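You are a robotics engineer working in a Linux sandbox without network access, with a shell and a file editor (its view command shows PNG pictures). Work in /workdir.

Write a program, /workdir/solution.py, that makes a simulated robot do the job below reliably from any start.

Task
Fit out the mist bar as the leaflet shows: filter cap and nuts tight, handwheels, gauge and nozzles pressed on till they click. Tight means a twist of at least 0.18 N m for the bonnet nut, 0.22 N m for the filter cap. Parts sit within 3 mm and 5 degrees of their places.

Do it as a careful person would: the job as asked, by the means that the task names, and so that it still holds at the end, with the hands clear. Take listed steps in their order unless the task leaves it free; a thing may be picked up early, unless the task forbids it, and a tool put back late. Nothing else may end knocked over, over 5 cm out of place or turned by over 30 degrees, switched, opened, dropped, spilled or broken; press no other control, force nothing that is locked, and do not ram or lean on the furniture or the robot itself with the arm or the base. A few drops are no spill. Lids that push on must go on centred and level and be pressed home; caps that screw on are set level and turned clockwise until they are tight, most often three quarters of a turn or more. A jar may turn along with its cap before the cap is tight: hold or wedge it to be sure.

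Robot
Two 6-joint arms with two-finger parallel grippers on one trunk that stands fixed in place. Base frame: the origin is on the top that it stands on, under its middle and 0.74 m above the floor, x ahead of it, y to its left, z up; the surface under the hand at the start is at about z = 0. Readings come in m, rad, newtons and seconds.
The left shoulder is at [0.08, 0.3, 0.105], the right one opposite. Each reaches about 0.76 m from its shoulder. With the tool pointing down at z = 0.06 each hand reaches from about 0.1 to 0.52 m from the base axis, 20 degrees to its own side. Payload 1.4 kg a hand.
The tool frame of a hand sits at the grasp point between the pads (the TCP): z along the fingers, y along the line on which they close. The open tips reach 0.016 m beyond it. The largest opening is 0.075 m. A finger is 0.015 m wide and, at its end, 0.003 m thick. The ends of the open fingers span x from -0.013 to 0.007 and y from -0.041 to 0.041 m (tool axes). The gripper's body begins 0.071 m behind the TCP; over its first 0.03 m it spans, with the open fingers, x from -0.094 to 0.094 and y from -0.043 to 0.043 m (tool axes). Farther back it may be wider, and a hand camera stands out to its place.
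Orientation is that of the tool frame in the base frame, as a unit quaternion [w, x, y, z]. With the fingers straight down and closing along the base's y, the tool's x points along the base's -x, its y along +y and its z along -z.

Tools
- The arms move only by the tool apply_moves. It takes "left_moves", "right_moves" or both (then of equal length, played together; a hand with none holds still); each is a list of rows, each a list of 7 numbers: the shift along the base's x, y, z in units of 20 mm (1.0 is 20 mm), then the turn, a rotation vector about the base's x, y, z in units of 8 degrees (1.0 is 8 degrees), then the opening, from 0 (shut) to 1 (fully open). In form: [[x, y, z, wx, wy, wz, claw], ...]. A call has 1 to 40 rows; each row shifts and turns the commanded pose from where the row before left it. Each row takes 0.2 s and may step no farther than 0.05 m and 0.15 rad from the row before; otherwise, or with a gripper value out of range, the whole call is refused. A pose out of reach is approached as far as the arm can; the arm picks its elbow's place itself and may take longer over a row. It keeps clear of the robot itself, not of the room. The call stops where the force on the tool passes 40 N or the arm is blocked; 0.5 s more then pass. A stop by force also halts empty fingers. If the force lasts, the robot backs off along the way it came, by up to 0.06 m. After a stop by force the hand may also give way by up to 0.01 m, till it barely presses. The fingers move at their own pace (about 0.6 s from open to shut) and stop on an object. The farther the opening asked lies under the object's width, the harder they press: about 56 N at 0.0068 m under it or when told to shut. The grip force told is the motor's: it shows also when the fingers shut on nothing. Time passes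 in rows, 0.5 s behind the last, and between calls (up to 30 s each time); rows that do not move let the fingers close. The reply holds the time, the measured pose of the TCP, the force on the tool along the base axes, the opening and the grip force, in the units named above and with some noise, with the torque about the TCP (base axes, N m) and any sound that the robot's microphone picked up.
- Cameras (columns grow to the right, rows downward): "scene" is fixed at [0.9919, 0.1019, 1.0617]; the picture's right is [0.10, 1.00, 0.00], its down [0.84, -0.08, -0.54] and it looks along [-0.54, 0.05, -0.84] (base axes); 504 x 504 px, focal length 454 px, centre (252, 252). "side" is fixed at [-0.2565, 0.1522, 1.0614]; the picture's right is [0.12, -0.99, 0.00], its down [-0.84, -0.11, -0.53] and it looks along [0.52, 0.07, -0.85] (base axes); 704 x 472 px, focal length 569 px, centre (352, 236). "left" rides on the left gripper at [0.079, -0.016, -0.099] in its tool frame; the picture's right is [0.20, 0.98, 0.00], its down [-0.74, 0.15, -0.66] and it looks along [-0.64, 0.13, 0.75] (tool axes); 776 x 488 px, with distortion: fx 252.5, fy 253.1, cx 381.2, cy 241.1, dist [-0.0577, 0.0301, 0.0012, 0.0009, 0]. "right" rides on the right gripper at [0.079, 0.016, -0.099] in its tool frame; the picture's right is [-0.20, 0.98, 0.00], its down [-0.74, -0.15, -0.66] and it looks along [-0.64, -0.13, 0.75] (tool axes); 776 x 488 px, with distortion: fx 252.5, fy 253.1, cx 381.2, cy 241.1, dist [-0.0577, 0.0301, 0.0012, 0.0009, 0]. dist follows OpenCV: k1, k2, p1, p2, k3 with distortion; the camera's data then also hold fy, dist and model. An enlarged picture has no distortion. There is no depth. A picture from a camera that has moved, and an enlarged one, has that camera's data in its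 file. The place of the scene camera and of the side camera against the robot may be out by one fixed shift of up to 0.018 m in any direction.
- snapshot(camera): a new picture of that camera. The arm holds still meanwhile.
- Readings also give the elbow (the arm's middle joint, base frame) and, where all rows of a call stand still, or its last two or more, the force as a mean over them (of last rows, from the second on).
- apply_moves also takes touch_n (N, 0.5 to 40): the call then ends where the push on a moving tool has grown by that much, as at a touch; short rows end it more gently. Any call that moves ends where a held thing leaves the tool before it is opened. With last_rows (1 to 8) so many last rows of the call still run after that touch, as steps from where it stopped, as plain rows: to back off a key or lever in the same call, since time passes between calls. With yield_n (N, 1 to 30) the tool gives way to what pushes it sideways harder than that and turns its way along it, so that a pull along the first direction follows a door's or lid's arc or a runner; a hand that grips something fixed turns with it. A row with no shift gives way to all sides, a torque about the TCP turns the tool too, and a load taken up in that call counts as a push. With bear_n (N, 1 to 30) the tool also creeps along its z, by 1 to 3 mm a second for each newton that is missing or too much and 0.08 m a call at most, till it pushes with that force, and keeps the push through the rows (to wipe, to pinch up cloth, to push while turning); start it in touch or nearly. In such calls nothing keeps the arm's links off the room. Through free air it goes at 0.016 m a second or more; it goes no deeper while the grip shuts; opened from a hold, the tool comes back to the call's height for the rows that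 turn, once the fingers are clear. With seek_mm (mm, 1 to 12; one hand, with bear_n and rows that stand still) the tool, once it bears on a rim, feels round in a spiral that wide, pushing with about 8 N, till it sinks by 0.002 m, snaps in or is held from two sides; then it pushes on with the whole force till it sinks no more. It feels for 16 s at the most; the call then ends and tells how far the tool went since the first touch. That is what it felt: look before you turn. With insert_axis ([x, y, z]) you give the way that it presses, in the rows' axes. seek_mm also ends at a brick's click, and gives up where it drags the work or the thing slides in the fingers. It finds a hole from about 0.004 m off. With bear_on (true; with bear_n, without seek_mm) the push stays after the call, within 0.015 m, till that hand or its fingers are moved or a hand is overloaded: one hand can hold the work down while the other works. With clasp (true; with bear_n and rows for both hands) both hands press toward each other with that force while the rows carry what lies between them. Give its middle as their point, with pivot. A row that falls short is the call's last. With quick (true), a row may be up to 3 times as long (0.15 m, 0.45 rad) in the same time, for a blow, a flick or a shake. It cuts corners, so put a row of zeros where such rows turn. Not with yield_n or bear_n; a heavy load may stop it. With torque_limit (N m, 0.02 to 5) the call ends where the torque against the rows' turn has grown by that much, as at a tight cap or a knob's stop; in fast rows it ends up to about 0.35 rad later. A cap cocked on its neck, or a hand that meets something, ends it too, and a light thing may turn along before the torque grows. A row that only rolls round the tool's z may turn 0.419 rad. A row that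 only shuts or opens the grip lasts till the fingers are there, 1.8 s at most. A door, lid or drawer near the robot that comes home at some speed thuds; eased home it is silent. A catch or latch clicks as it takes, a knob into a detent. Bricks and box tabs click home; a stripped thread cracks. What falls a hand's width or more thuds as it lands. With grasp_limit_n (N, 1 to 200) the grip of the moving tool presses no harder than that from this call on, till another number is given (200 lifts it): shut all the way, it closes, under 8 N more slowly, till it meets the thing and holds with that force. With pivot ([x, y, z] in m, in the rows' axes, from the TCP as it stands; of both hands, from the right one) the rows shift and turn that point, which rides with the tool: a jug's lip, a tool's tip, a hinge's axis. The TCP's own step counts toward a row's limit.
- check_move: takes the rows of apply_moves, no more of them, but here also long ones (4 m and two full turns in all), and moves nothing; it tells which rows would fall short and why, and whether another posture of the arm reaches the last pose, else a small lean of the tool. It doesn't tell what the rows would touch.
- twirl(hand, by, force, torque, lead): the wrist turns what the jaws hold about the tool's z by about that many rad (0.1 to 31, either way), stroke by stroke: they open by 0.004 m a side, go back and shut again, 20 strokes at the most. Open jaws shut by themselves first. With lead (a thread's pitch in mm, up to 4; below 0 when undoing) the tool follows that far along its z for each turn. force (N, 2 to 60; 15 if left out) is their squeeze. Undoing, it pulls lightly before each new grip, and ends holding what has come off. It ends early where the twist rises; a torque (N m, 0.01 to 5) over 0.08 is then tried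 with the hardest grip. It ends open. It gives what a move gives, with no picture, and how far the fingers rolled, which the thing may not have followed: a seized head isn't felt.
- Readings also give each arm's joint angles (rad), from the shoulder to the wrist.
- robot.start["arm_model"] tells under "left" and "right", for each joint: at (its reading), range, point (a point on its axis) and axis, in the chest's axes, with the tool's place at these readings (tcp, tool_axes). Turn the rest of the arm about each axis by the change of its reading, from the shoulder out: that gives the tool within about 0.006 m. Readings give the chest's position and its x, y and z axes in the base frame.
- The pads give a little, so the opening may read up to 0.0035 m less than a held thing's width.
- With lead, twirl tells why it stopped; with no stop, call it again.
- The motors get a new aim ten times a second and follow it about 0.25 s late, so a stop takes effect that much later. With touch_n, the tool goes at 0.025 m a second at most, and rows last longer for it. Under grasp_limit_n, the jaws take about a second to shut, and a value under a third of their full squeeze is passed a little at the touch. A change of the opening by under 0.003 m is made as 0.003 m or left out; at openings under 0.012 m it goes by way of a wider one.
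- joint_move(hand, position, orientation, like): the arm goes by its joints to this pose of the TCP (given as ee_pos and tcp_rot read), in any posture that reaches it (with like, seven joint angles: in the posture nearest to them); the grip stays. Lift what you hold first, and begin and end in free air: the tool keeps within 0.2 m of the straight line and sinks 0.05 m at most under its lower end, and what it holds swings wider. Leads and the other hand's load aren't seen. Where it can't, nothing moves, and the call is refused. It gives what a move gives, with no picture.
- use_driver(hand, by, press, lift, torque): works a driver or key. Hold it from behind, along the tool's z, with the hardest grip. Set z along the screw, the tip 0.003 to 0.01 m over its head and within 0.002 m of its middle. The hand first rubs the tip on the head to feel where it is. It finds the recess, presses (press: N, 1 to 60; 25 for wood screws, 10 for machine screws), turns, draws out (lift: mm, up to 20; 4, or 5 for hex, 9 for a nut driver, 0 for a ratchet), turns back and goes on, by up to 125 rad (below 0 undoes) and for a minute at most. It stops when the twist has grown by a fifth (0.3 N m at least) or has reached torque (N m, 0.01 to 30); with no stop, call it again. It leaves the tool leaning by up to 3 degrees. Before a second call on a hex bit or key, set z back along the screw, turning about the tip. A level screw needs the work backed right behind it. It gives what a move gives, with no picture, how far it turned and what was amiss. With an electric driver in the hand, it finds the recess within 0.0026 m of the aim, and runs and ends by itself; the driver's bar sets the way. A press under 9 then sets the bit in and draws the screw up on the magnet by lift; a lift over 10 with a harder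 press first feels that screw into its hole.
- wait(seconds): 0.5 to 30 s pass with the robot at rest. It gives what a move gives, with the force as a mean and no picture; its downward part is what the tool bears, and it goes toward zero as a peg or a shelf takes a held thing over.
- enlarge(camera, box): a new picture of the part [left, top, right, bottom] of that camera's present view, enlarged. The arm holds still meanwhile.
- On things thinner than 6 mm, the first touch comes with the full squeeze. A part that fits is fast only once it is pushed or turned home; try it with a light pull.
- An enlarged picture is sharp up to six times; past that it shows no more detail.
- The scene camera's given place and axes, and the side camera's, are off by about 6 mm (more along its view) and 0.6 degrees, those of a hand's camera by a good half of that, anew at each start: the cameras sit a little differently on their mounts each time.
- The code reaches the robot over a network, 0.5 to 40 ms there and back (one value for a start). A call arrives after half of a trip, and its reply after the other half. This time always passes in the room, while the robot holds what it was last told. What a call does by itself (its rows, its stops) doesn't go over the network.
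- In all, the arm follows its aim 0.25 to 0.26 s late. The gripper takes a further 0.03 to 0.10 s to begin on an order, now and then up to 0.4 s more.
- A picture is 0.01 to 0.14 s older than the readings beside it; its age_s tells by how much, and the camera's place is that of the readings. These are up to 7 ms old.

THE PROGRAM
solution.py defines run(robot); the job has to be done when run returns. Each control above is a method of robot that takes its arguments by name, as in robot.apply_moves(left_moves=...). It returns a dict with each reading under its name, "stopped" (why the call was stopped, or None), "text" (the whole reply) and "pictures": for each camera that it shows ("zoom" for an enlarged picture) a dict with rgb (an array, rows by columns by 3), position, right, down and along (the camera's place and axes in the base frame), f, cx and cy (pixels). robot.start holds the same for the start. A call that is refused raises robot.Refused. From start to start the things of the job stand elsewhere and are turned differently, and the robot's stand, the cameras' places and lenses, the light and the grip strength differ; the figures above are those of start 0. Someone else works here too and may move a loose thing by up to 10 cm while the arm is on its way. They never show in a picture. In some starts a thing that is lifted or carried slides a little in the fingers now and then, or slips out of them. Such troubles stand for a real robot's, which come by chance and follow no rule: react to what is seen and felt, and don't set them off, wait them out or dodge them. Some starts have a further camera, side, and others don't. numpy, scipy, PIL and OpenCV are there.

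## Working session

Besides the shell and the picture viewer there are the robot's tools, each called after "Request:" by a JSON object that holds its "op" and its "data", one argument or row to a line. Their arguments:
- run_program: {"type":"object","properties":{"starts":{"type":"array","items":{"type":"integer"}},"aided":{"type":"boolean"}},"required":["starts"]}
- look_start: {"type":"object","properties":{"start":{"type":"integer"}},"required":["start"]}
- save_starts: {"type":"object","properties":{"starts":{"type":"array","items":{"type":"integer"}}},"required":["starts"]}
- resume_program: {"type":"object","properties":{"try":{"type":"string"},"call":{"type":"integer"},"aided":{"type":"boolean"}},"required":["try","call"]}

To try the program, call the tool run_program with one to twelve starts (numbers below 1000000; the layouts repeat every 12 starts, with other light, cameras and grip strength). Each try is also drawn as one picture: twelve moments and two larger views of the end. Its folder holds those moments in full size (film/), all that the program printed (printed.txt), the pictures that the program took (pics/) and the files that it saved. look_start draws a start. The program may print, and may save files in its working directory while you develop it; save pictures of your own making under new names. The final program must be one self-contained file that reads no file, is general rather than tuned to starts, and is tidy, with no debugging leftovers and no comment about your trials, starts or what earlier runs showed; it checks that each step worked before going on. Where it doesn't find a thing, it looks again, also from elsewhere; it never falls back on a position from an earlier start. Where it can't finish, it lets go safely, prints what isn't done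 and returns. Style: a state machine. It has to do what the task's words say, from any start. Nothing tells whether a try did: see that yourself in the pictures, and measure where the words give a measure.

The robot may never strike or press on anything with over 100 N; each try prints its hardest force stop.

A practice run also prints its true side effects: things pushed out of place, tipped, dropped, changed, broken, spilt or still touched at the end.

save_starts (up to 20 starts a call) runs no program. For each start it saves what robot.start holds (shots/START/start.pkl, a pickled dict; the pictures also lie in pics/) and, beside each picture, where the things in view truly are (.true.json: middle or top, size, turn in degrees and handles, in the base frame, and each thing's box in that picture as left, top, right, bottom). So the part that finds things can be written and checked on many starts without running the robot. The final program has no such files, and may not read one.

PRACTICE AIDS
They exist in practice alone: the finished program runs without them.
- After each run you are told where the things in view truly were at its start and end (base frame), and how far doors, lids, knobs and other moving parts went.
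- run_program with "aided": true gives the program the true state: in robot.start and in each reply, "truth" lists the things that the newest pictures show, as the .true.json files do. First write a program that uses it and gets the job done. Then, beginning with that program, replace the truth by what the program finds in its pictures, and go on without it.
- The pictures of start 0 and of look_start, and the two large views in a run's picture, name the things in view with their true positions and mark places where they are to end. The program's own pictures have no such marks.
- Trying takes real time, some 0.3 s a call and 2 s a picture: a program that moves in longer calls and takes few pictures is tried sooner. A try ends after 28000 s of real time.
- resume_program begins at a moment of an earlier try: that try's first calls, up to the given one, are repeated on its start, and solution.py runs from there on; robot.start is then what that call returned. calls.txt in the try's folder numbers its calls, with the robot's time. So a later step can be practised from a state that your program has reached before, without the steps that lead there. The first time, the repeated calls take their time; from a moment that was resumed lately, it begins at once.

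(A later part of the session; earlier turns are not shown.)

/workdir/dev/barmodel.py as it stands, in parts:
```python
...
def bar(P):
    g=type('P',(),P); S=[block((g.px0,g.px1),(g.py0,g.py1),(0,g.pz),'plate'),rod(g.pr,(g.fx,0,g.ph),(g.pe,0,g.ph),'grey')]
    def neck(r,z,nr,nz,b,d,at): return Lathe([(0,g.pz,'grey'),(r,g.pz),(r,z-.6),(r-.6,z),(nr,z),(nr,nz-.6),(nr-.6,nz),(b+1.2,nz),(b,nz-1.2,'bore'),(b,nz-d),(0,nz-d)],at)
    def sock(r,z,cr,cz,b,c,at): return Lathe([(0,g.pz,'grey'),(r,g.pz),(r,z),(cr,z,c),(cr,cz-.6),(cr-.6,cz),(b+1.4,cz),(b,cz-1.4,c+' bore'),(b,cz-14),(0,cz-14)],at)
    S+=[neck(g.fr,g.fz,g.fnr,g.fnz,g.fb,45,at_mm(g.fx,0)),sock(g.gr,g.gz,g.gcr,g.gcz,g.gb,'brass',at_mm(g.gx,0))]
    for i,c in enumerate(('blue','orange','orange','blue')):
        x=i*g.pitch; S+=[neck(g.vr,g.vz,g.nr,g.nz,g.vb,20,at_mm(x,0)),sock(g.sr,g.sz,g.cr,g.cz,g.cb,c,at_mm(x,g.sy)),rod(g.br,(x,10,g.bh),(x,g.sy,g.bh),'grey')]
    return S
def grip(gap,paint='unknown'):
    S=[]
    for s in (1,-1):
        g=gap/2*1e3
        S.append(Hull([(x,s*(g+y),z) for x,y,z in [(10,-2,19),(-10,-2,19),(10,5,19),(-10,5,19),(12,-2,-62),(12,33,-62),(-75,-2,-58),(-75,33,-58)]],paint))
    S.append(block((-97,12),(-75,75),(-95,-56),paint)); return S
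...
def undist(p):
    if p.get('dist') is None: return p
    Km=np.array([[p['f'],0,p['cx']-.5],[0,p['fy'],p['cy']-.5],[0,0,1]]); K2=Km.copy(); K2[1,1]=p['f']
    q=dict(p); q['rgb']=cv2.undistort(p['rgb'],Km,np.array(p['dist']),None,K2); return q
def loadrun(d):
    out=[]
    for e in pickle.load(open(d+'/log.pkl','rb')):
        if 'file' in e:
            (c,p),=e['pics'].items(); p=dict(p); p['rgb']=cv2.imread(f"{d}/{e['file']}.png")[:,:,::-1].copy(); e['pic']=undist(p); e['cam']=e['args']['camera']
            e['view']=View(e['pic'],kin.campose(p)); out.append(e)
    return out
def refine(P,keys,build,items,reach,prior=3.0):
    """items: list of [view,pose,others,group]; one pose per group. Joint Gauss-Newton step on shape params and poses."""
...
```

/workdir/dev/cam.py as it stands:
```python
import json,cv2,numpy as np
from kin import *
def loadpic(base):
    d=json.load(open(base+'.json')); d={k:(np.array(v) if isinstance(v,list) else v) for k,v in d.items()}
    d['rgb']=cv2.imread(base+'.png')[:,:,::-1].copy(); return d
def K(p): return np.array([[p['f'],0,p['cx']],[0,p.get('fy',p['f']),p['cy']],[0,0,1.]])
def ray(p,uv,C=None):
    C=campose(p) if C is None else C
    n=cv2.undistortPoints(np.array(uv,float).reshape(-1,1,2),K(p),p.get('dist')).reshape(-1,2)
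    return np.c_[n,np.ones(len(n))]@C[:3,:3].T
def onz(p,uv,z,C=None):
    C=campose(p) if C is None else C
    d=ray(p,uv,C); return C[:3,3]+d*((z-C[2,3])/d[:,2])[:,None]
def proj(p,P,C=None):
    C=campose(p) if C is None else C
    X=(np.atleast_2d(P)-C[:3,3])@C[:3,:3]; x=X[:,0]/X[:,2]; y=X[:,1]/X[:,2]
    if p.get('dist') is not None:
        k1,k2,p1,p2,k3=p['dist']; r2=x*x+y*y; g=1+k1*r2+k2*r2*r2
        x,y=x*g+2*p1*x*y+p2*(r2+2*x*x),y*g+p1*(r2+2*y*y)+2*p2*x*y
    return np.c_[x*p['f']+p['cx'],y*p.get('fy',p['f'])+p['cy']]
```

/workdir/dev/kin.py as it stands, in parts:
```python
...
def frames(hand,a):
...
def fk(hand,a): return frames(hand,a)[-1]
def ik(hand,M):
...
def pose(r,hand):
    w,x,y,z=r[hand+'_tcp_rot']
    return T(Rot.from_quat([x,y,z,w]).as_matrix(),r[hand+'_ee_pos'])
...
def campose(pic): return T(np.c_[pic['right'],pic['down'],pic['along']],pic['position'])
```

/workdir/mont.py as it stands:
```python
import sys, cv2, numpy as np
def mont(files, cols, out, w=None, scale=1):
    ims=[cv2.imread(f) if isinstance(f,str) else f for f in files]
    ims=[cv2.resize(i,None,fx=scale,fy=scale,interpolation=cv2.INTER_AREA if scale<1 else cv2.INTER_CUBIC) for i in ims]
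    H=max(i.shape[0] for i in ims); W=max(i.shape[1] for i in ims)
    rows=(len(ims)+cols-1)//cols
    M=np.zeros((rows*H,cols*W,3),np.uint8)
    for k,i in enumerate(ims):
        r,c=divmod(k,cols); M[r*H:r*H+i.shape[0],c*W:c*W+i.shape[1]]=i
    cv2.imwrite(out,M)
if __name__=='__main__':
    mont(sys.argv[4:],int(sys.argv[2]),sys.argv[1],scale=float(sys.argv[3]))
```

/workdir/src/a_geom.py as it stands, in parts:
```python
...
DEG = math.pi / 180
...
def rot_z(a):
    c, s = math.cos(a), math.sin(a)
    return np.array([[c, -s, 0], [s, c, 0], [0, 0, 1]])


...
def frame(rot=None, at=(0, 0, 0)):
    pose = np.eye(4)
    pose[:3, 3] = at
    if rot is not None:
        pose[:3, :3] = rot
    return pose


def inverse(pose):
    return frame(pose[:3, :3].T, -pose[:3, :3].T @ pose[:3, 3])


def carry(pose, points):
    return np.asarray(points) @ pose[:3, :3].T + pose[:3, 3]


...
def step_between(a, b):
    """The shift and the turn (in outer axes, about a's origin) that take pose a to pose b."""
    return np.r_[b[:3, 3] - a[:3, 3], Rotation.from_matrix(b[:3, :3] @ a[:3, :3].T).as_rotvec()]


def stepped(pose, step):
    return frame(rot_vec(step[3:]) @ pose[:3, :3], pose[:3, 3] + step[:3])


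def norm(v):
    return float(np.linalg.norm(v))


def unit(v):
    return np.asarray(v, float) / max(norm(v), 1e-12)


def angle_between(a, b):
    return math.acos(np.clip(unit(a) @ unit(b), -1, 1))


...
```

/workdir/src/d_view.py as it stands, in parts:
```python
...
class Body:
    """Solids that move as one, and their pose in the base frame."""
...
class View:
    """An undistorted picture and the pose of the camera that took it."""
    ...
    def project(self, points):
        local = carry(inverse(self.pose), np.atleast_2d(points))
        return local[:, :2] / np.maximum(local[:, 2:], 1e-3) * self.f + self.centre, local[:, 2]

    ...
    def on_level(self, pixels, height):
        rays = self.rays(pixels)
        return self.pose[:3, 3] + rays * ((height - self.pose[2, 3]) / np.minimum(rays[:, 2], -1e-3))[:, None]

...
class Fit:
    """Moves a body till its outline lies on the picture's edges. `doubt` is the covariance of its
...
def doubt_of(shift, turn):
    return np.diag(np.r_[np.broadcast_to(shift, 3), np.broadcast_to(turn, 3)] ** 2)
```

View /workdir/v/m.png

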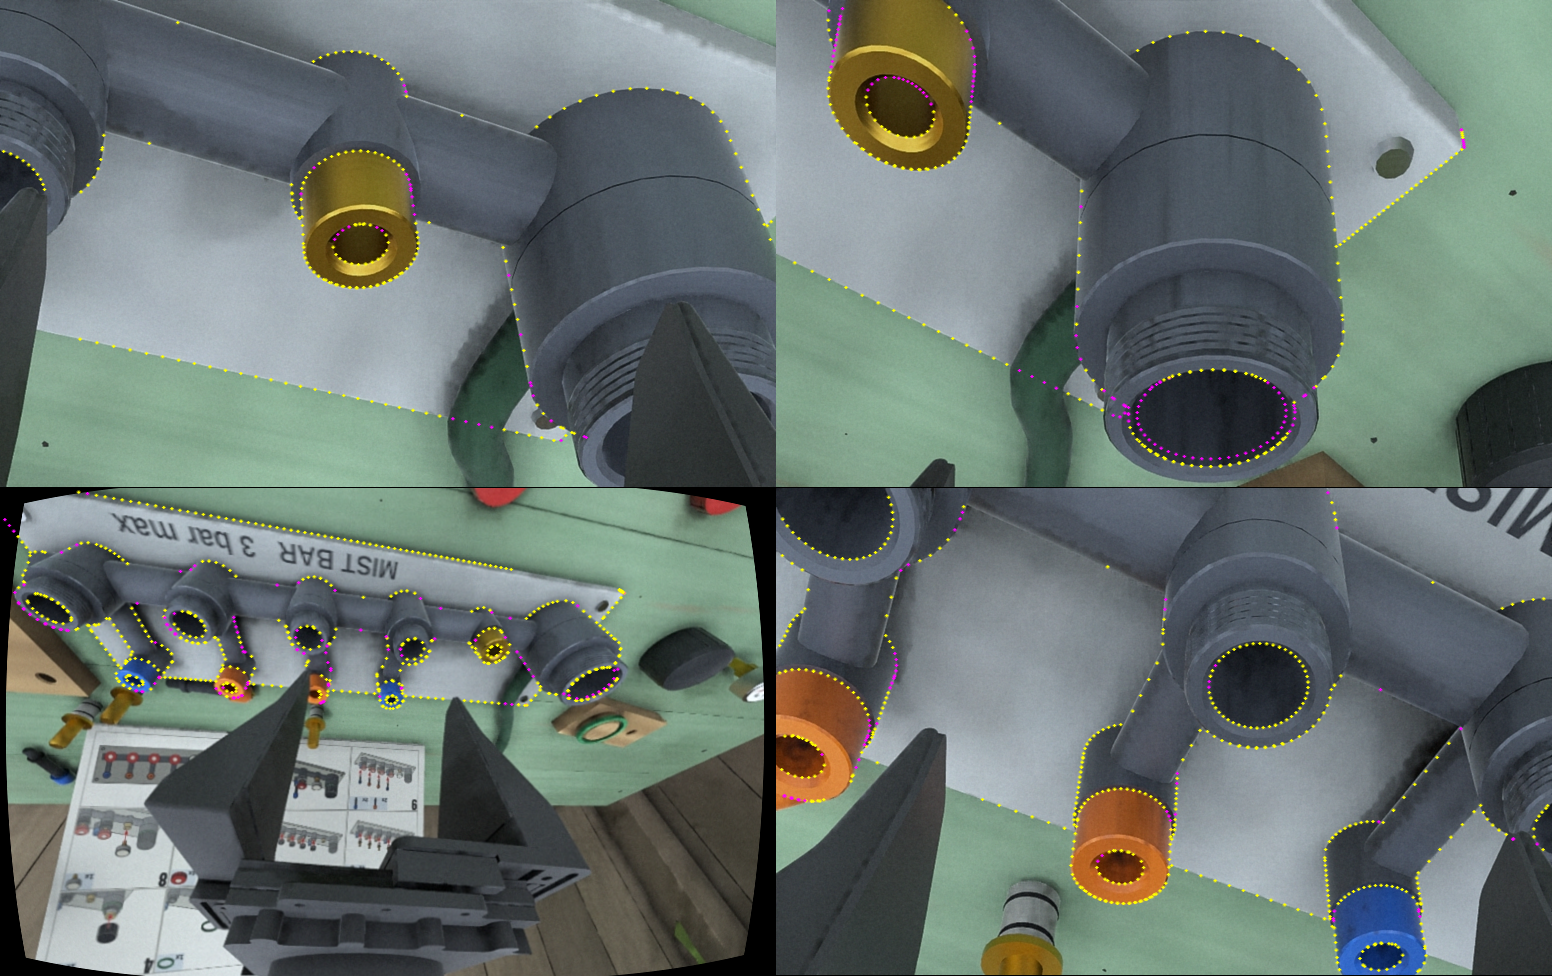

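```bash
cd /workdir/dev; cat > t4.py <<'E'
from barmodel import *
from scipy.optimize import least_squares
E={e['file']:e for e in loadrun('/workdir/runs/005_start0')}
P,ps=pickle.load(open('bar.pkl','rb')); P.update(fnr=20,fb=16,fnz=82); items=[]
for M,i in ps[::2]:
    e=E['f%02d'%i]; G=[Body(grip(0.075),kin.pose(e['r'],'left'))]; items+=[[e['view'],M,G,i],[E['z%02d'%i]['view'],M,G,i]]
keys=[k for k in P if k!='pitch']
for reach in (1.5,1,1,.7): sd=refine(P,keys,bar,items,reach)
print(P)
pickle.dump((P,[(it[1],it[3]) for it in items]),open('bar2.pkl','wb'))
D=[]
for v,M,G,i in items[::2]:
    e=E['f%02d'%i]; Mr=kin.pose(e['r'],'left'); D.append((kin.ik('left',Mr),inverse(Mr)@v.pose,inverse(v.pose)@M))
def model(x,a,mount,mode):
    da=x[3:9].copy()
    M=kin.fk('left',a+da)
    return M@stepped(mount,x[9:15])
def res(x,mode):
    B=frame(rot_z(x[2]),(x[0],x[1],0)); r=[]
    for a,mount,CB in D:
        Ht=B@inverse(CB)@inverse(stepped(mount,x[9:15])); r.append(step_between(kin.fk('left',a+x[3:9]),Ht)*[1e3,1e3,1e3,57.3,57.3,57.3])
    return np.array(r)
s=least_squares(lambda x:np.r_[(res(x,0)*[1,1,1,4,4,4]).ravel(),x[3:9]/0.05,x[9:12]/0.003,x[12:15]/0.006],np.r_[.464,.179,-2.356,np.zeros(12)])
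print(s.x[:3],np.degrees(s.x[3:9]),s.x[9:12]*1e3,np.degrees(s.x[12:])); print(np.c_[res(s.x,0).round(1),np.array([d[0] for d in D]).round(2)])
E
python3 t4.py
```

```text
inliers 0.75 med 0.25
inliers 0.75 med 0.25
inliers 0.75 med 0.24
inliers 0.75 med 0.24
{'pitch': 70, 'gx': -66.948, 'fx': -135.046, 'sy': 65.943, 'pz': 9.725, 'px0': -179.322, 'px1': 249.468, 'py0': -39.952, 'py1': 94.015, 'vr': 16.762, 'vz': 50.497, 'nr': 12.336, 'nz': 63.984, 'vb': 8.4, 'sr': 11.794, 'sz': 32.368, 'cr': 10.962, 'cz': 47.95, 'cb': 5.286, 'gr': 12.712, 'gz': 38.539, 'gcr': 10.946, 'gcz': 53.978, 'gb': 5.293, 'pr': 11.632, 'ph': 22.124, 'br': 7.645, 'bh': 20.308, 'fr': 27.681, 'fz': 64.436, 'fnr': 18.085, 'fnz': 83.885, 'fb': 16.28, 'pe': 235.104}
[ 0.4664  0.1895 -2.3514] [-0.0001 -0.1002  1.0702 -1.0339 -1.0563  4.0673] [-6.1755  0.2724  0.1312] [-0.0608 -0.3604  0.0695]
[[ 0.6  -0.6   0.7  -0.4  -0.2   0.2  -0.25  0.46  1.27  1.4   0.01  0.08]
 [-0.9  -1.2   0.8  -0.3   0.1  -0.1  -0.17  0.46  1.23  1.21 -0.    0.35]
 [-0.2  -0.9   1.4  -0.1   0.2  -0.5  -0.06  0.46  1.23  0.95 -0.    0.14]
 [ 0.8   0.8  -0.4  -0.4   0.    0.1  -0.1   0.42  1.38  0.93 -0.03  1.11]
 [ 0.5   1.7   0.5  -0.2  -0.1  -0.1  -0.11  0.3   1.45  1.04  0.01 -0.79]
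 [ 0.5   0.8   0.5  -0.2  -0.1   0.4  -0.37  0.49  1.16  1.3  -0.    0.39]
 [ 0.5   1.3  -0.3   0.1   0.1  -0.   -0.46  0.46  1.24  1.29 -0.   -0.  ]
 [ 0.3   0.5  -1.1   0.3   0.    0.3  -0.63  0.4   1.33  1.26 -0.    0.14]
 [ 1.1   0.2  -1.1   0.2  -0.3   0.5  -0.83  0.4   1.34  1.29 -0.    0.72]
 [-0.4   0.1  -1.7   0.4  -0.   -0.4  -0.76  0.31  1.47  1.22  0.   -1.08]
 [-0.4  -0.3  -1.1   0.3  -0.   -0.3  -0.6   0.21  1.6   1.18  0.01 -1.45]
 [ 0.1   0.6  -0.3   0.1  -0.2   0.4  -0.63  0.22  1.57  1.18 -0.01  1.26]
 [-0.8  -0.8   0.3   0.4   0.   -0.5  -0.42  0.03  1.61  0.82  0.01  0.04]
 [-2.2  -1.8   1.   -0.1  -0.1  -0.3  -0.34 -0.24  1.64  1.01  0.01  0.08]
 [ 1.1   0.   -0.2  -0.   -0.3   0.2  -0.55  0.2   1.63  1.3   0.   -0.02]
 [-0.6  -0.5   0.5   0.3   0.1  -0.2  -0.51  0.2   1.63  0.81  0.01  0.01]]
```

```bash
cd /workdir/dev
cat > t5.py <<'E'
from barmodel import *
from cam import loadpic
import os
P,_=pickle.load(open('bar2.pkl','rb')); P['fnr']=21; S=bar(P)
def blobs(v,lo,hi,smin):
    hsv=cv2.cvtColor(cv2.GaussianBlur(v.rgb,(0,0),.7)/255,cv2.COLOR_RGB2HSV); m=(hsv[...,0]>lo)&(hsv[...,0]<hi)&(hsv[...,1]>smin)&(hsv[...,2]>.35)
    n,l,st,c=cv2.connectedComponentsWithStats(m.astype(np.uint8)); return c[1:][st[1:,4]>=5]
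res={}
for s in range(12):
    best=[]
    for cam in ('scene','side','left','right'):
        p=undist(loadpic(f'/workdir/shots/{s}/pics/000_{cam}')); v=View(p,kin.campose(p))
        if cam in kin.SIDE:
            hsv=cv2.cvtColor(v.rgb/255,cv2.COLOR_RGB2HSV); m=(hsv[...,0]>80)&(hsv[...,0]<170)&(hsv[...,1]>.1)&(hsv[...,2]>.35); t=np.median(v.rgb[m],0); fg=np.median(v.rgb[400:440,300:460].reshape(-1,3),0)
            print(s,cam,t,(t/t[1]).round(2),fg,(fg/fg[1]).round(2),end=' | ' if cam=='left' else '\n'); continue
        Bl=blobs(v,200,250,.5); Or=blobs(v,10,35,.6)
        if not len(Bl) or not len(Or): continue
        Bl=v.on_level(Bl,.043)[:,:2]; Or=v.on_level(Or,.043)[:,:2]
        for b in Bl:
            for o in Or:
                for k in (1,2):
                    if abs(norm(b-o)-.07*k)<.008:
                        for sg in (1,-1):
                            d=unit(o-b)*sg; R=rot_z(math.atan2(d[1],d[0])); M=frame(R,np.r_[b,0]-R@[0 if sg>0 else .21,.066,0])
                            q=carry(M,[[0,.066,0],[.07,.066,0],[.14,.066,0],[.21,.066,0]])[:,:2]
                            if sum(np.linalg.norm(X-q[i],axis=1).min()<.01 for i,X in enumerate((Bl,Or,Or,Bl)))<3: continue
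                            f=Fit(v,Body(S,M),[],doubt_of([.01,.01,.001],[.005,.005,.1]),.012); best.append((f.points,f.match,cam,f.pose,v))
    best.sort(key=lambda b:-b[0]); res[s]=[(b[1],b[2],b[3]) for b in best[:1]]
for s,b in res.items():
    for m,c,M in b: print(s,c,round(m,2),M[:3,3],round(math.atan2(M[1,0],M[0,0])/DEG,1), 'r to f,g,v0..3,s0..3',[ (np.linalg.norm(carry(M,[(-.135,0,0),(-.067,0,0)]+[(.07*i,y,0) for y in (0,.066) for i in range(4)])[:,:2]-[.06,y],axis=1)).round(2) for y in ((.3,) if s in(0,1,2,7,9) else (-.3,))])
pickle.dump(res,open('bars.pkl','wb'))
E
python3 t5.py
```

```text
0 left [133. 166. 143.] [0.8  1.   0.86] [57. 62. 65.] [0.92 1.   1.05] | 0 right [139. 170. 146.] [0.82 1.   0.86] [65. 69. 73.] [0.94 1.   1.06]
1 left [135. 165. 135.] [0.82 1.   0.82] [53. 55. 57.] [0.96 1.   1.04] | 1 right [106. 134. 114.] [0.79 1.   0.85] [38. 41. 45.] [0.93 1.   1.1 ]
2 left [133. 159. 123.] [0.84 1.   0.77] [59. 61. 59.] [0.97 1.   0.97] | 2 right [153. 175. 132.] [0.87 1.   0.75] [57. 55. 52.] [1.04 1.   0.95]
3 left [139. 163. 123.] [0.85 1.   0.75] [45. 44. 39.] [1.02 1.   0.89] | 3 right [154. 184. 142.] [0.84 1.   0.77] [74. 75. 70.] [0.99 1.   0.93]
4 left [153. 183. 143.] [0.84 1.   0.78] [51. 51. 46.] [1.  1.  0.9] | 4 right [142. 165. 133.] [0.86 1.   0.81] [61. 60. 59.] [1.02 1.   0.98]
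5 left [162. 196. 157.] [0.83 1.   0.8 ] [65. 67. 67.] [0.97 1.   1.  ] | 5 right [131. 156. 128.] [0.84 1.   0.82] [46. 46. 46.] [1. 1. 1.]
6 left [145. 169. 130.] [0.86 1.   0.77] [61. 60. 56.] [1.02 1.   0.93] | 6 right [133. 155. 121.] [0.86 1.   0.78] [54. 53. 51.] [1.02 1.   0.96]
7 left [130. 148. 113.] [0.88 1.   0.76] [52. 51. 48.] [1.02 1.   0.94] | 7 right [144. 159. 118.] [0.91 1.   0.74] [62. 57. 54.] [1.09 1.   0.95]
8 left [172. 190. 137.] [0.91 1.   0.72] [57. 52. 43.] [1.1  1.   0.83] | 8 right [164. 183. 135.] [0.9  1.   0.74] [71. 67. 59.] [1.06 1.   0.88]
9 left [144. 165. 132.] [0.87 1.   0.8 ] [53. 51. 51.] [1.04 1.   1.  ] | 9 right [148. 174. 139.] [0.85 1.   0.8 ] [70. 71. 69.] [0.99 1.   0.97]
10 left [127. 150. 121.] [0.85 1.   0.81] [47. 48. 46.] [0.98 1.   0.96] | 10 right [141. 163. 130.] [0.87 1.   0.8 ] [48. 47. 45.] [1.02 1.   0.96]
11 left [158. 173. 131.] [0.91 1.   0.76] [77. 71. 66.] [1.08 1.   0.93] | 11 right [171. 188. 146.] [0.91 1.   0.78] [68. 62. 58.] [1.1  1.   0.94]
0 side 0.65 [ 0.4565  0.1799 -0.0005] -134.9 r to f,g,v0..3,s0..3 [array([0.49, 0.45, 0.41, 0.39, 0.37, 0.37, 0.47, 0.45, 0.44, 0.43])]
1 scene 0.57 [ 0.2849  0.3698 -0.0002] -89.8 r to f,g,v0..3,s0..3 [array([0.3 , 0.26, 0.24, 0.23, 0.24, 0.27, 0.3 , 0.29, 0.3 , 0.32])]
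2 side 0.63 [ 0.449   0.2486 -0.0008] -135.2 r to f,g,v0..3,s0..3 [array([0.49, 0.44, 0.39, 0.35, 0.33, 0.31, 0.45, 0.41, 0.39, 0.38])]
3 scene 0.71 [ 0.3447 -0.282  -0.0002] -90.4 r to f,g,v0..3,s0..3 [array([0.32, 0.3 , 0.29, 0.29, 0.31, 0.34, 0.35, 0.35, 0.37, 0.4 ])]
4 scene 0.75 [ 0.3787 -0.1895 -0.0006] -90.2 r to f,g,v0..3,s0..3 [array([0.4 , 0.36, 0.34, 0.32, 0.32, 0.33, 0.4 , 0.39, 0.39, 0.4 ])]
5 side 0.66 [ 0.3716 -0.1701 -0.0001] -44.6 r to f,g,v0..3,s0..3 [array([0.31, 0.32, 0.34, 0.37, 0.41, 0.46, 0.4 , 0.43, 0.46, 0.51])]
6 side 0.74 [ 0.3553 -0.2075 -0.0002] -90.2 r to f,g,v0..3,s0..3 [array([0.37, 0.34, 0.31, 0.3 , 0.3 , 0.32, 0.37, 0.36, 0.36, 0.38])]
7 scene 0.78 [ 0.4519  0.242  -0.0008] -134.9 r to f,g,v0..3,s0..3 [array([0.49, 0.44, 0.4 , 0.36, 0.33, 0.32, 0.45, 0.42, 0.4 , 0.39])]
8 side 0.76 [ 0.3553 -0.2863 -0.0001] -90.1 r to f,g,v0..3,s0..3 [array([0.33, 0.31, 0.3 , 0.3 , 0.32, 0.35, 0.36, 0.37, 0.38, 0.41])]
9 side 0.79 [ 0.4601  0.1796 -0.0001] -135.0 r to f,g,v0..3,s0..3 [array([0.5 , 0.45, 0.42, 0.39, 0.37, 0.37, 0.48, 0.45, 0.44, 0.43])]
10 scene 0.71 [ 0.389  -0.0889 -0.0006] -44.8 r to f,g,v0..3,s0..3 [array([0.39, 0.38, 0.39, 0.41, 0.44, 0.48, 0.46, 0.47, 0.5 , 0.54])]
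11 side 0.83 [ 0.3128 -0.1649 -0.0003] -44.7 r to f,g,v0..3,s0..3 [array([0.28, 0.27, 0.29, 0.31, 0.35, 0.4 , 0.35, 0.37, 0.41, 0.45])]
```

```bash
cd /workdir/dev; cat > t6.py <<'E'
from barmodel import *
from cam import loadpic
res=pickle.load(open('bars.pkl','rb')); out=[]
for s in (0,3,4,7,8,10):
    m,c,M=res[s][0]; p=loadpic(f'/workdir/shots/{s}/pics/000_{c}'); v=View(p,kin.campose(p))
    xx,yy=np.meshgrid(np.arange(-.62,.74,.0018),np.arange(.42,-.42,-.0018)); uv=v.project(carry(M,np.c_[xx.ravel(),yy.ravel(),np.full(xx.size,0.0)]))[0].reshape(*xx.shape,2)
    im=cv2.remap(p['rgb'][:,:,::-1],uv.astype(np.float32),None,cv2.INTER_CUBIC)
    for x in np.arange(-.6,.75,.1):
        cv2.putText(im,'%d'%round(x*100),(int((x+.62)/.0018)-8,12),0,.4,(0,255,255))
        for y in np.arange(-.4,.41,.1): cv2.circle(im,(int((x+.62)/.0018),int((.42-y)/.0018)),1,(255,0,255),-1); cv2.putText(im,'%d'%round(y*100),(0,int((.42-y)/.0018)+4),0,.4,(0,255,255))
    cv2.putText(im,str(s),(700,450),0,1,(0,0,255),2); out.append(im)
mont(out,2,'/workdir/v/m.png')
E
rm ../v/m.png; python3 t6.py
```

```text
(no output)
```

View /workdir/v/m.png

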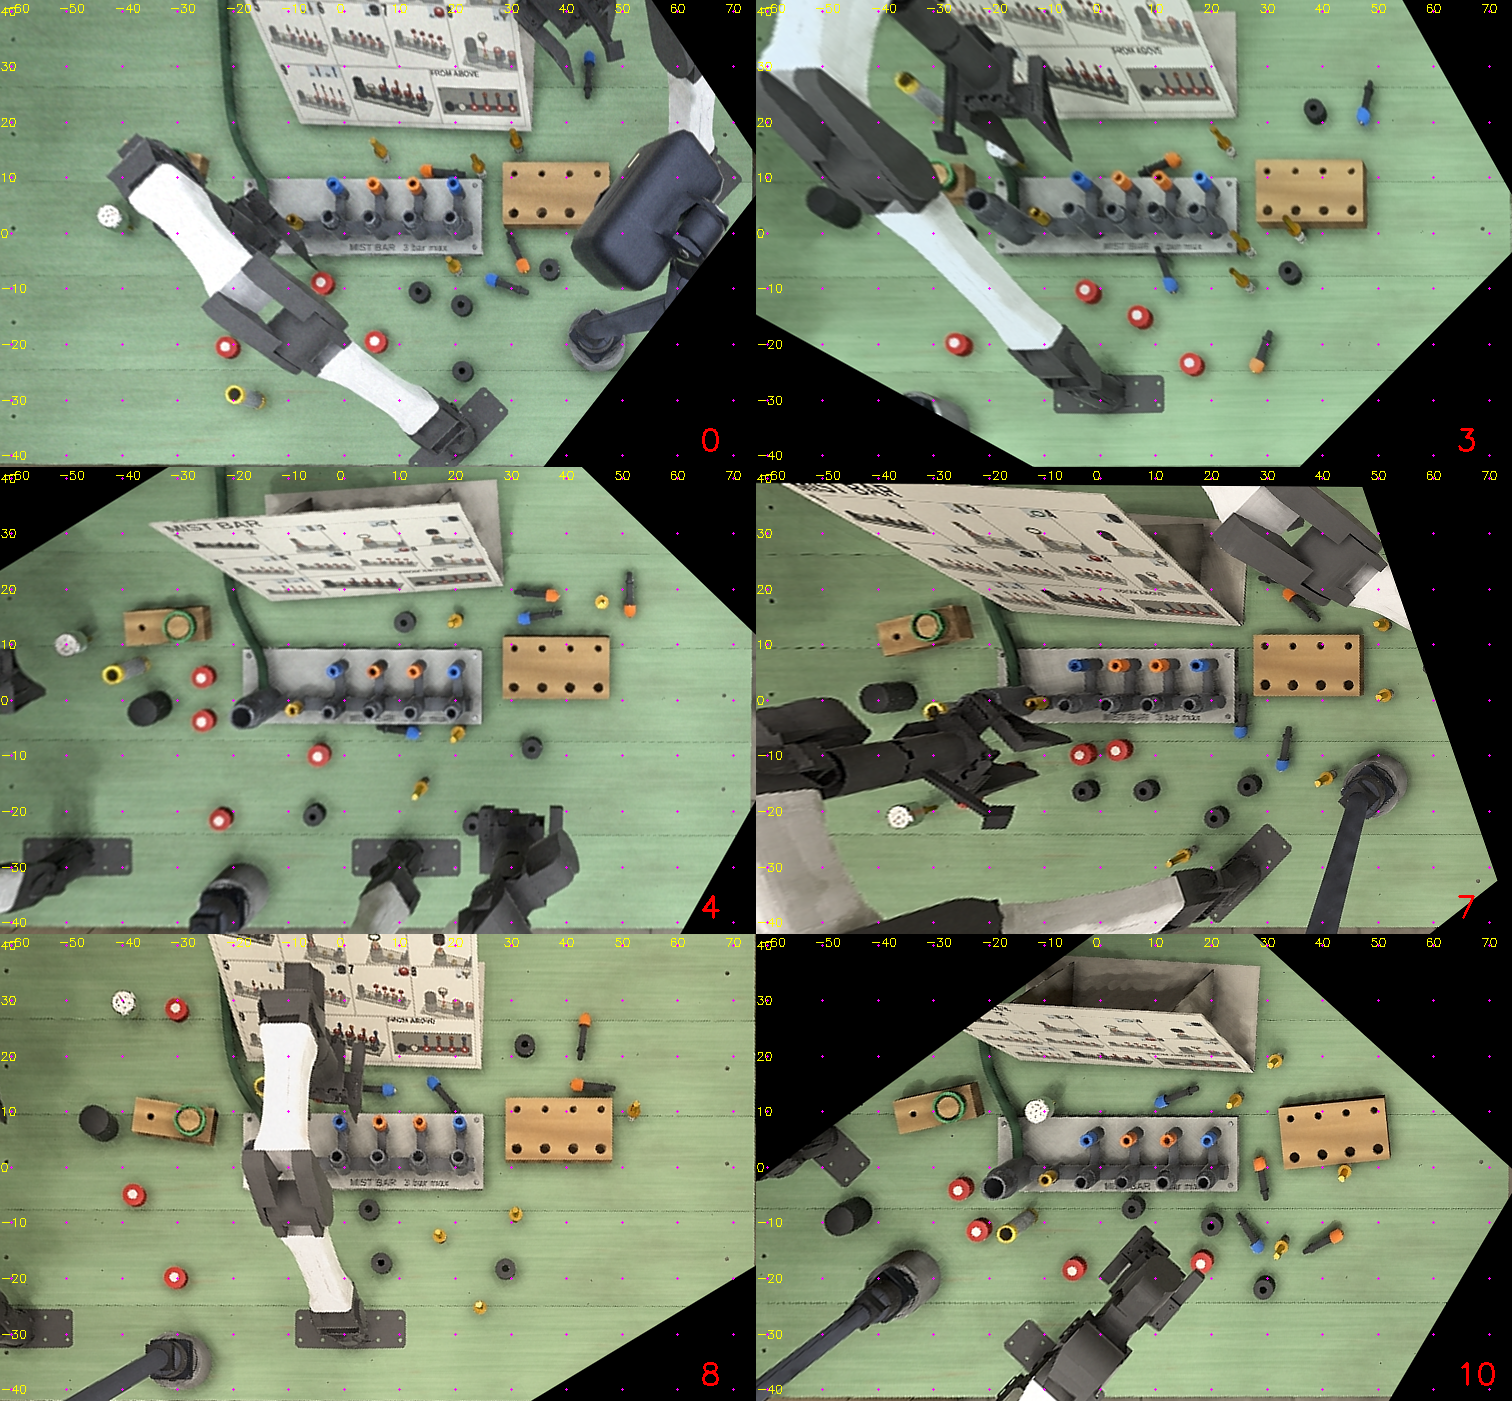

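```bash
cd /workdir/dev
python3 - <<'E'
import pickle,numpy as np
from kin import *
np.set_printoptions(precision=3,suppress=True,linewidth=170)
A=[];Tq=[]
for d in ('004_start0','005_start0','007_start0'):
    for e in pickle.load(open(f'../runs/{d}/log.pkl','rb')):
        if e['name']!='apply_moves': continue
        r=e['r']; a=ik('left',pose(r,'left')); c=ik('left',e['cmd']['left'])
        if a is None or c is None: continue
        F=frames('left',a); ax=[F[i][:3,k] for i,k in enumerate((2,1,1,1,0,2))]; p=F[-1][:3,3]
        J=np.array([np.r_[np.cross(w,p-F[i][:3,3]),w] for i,w in enumerate(ax)])
        Tq.append(J@np.r_[r['left_contact_force'],r['left_torque']]); A.append(a-c)
A=np.array(A);Tq=np.array(Tq)
for j in range(6):
    k=np.polyfit(A[:,j],Tq[:,j],1); print(j+1,k,np.std(Tq[:,j]-np.polyval(k,A[:,j])),np.percentile(A[:,j],[5,95]))
E
cat > t7.py <<'E'
from barmodel import *
E={e['file']:e for e in loadrun('/workdir/runs/005_start0')}
# rectify parts on the vertical plane through their axis, facing the camera, to read profiles (mm)
out=[]
for n,f,uv,z in (('cart','z06',(254,398),0),('gauge','z_gauge',(327,113),0),('cap','z_cap',(352,135),0),('ring','z_ring',(346,196),.034)):
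    v=E[f]['view']; c=v.on_level(uv,z)[0]; d=unit(np.cross(c-v.pose[:3,3],UP)); print(n,c,np.degrees(angle_between(v.pose[:3,3]-c,UP)))
E
python3 t7.py
```

```text
1 [44.781  0.006] 0.2902831941055762 [-0.007  0.007]
2 [-21.697   0.175] 0.5382805541112184 [-0.02   0.027]
3 [81.488 -0.057] 0.9528130812808676 [-0.022  0.024]
4 [-0.738 -0.213] 1.1459360671176264 [-0.036  0.032]
5 [7.19  0.001] 0.1395313102200017 [-0.01   0.009]
6 [ 5.116 -0.002] 0.09433531383650941 [-0.018  0.018]
cart [0.5025 0.0416 0.    ] 46.88506831983537
gauge [0.7424 0.4477 0.    ] 61.13981240844012
cap [0.676  0.3823 0.    ] 55.856695143853976
ring [0.7287 0.3028 0.034 ] 70.96173664786836
```

```bash
cd /workdir && ls -la . dev src runs v | head -120
```

```text
.:
total 48
drwxr-xr-x  9 agent agent 4096 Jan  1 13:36 .
drwxr-xr-x 22 root  root  4096 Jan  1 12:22 ..
drwxr-xr-x  3 agent agent 4096 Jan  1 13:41 dev
-rw-r--r--  1 agent agent  632 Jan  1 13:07 mont.py
drwxr-xr-x  2 agent agent 4096 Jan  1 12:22 pics
drwxr-xr-x  8 agent agent 4096 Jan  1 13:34 runs
drwxr-xr-x 14 agent agent 4096 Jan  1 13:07 shots
-rw-r--r--  1 agent agent  745 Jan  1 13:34 solution.py
drwxr-xr-x  2 agent agent 4096 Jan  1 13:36 src
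drwxr-xr-x  3 agent agent 4096 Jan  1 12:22 start0
drwxr-xr-x  2 agent agent 4096 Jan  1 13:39 v

dev:
total 84
drwxr-xr-x 3 agent agent 4096 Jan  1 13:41 .
drwxr-xr-x 9 agent agent 4096 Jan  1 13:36 ..
drwxr-xr-x 2 agent agent 4096 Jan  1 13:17 __pycache__
-rw-r--r-- 1 agent agent 5856 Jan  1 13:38 bar.pkl
-rw-r--r-- 1 agent agent 5856 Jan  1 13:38 bar2.pkl
-rw-r--r-- 1 agent agent 4638 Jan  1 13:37 barmodel.py
-rw-r--r-- 1 agent agent 2400 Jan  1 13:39 bars.pkl
-rw-r--r-- 1 agent agent 1014 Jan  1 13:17 cam.py
-rw-r--r-- 1 agent agent 3024 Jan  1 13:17 exp.py
-rw-r--r-- 1 agent agent 2260 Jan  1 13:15 kin.py
-rw-r--r-- 1 agent agent 1146 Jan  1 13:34 rect.py
-rw-r--r-- 1 agent agent  509 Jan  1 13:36 t1.py
-rw-r--r-- 1 agent agent 1838 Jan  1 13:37 t2.py
-rw-r--r-- 1 agent agent 1076 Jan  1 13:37 t3.py
-rw-r--r-- 1 agent agent 1315 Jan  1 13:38 t4.py
-rw-r--r-- 1 agent agent 2175 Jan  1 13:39 t5.py
-rw-r--r-- 1 agent agent  876 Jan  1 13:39 t6.py
-rw-r--r-- 1 agent agent  465 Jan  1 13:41 t7.py

runs:
total 32
drwxr-xr-x 8 agent agent 4096 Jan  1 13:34 .
drwxr-xr-x 9 agent agent 4096 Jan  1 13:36 ..
drwxr-xr-x 4 agent agent 4096 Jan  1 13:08 002_start0
drwxr-xr-x 4 agent agent 4096 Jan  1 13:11 003_start0
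drwxr-xr-x 4 agent agent 4096 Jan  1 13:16 004_start0
drwxr-xr-x 4 agent agent 4096 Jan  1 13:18 005_start0
drwxr-xr-x 4 agent agent 4096 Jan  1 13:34 006_start0
drwxr-xr-x 4 agent agent 4096 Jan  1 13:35 007_start0

src:
total 32
drwxr-xr-x 2 agent agent 4096 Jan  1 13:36 .
drwxr-xr-x 9 agent agent 4096 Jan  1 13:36 ..
-rw-r--r-- 1 agent agent 1895 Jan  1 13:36 a_geom.py
-rw-r--r-- 1 agent agent 5744 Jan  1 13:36 b_solids.py
-rw-r--r-- 1 agent agent 9517 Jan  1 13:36 d_view.py

v:
total 4228
drwxr-xr-x 2 agent agent    4096 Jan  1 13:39 .
drwxr-xr-x 9 agent agent    4096 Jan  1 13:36 ..
-rw-r--r-- 1 agent agent 2899150 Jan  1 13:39 m.png
-rw-r--r-- 1 agent agent 1419844 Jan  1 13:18 m2.png
```

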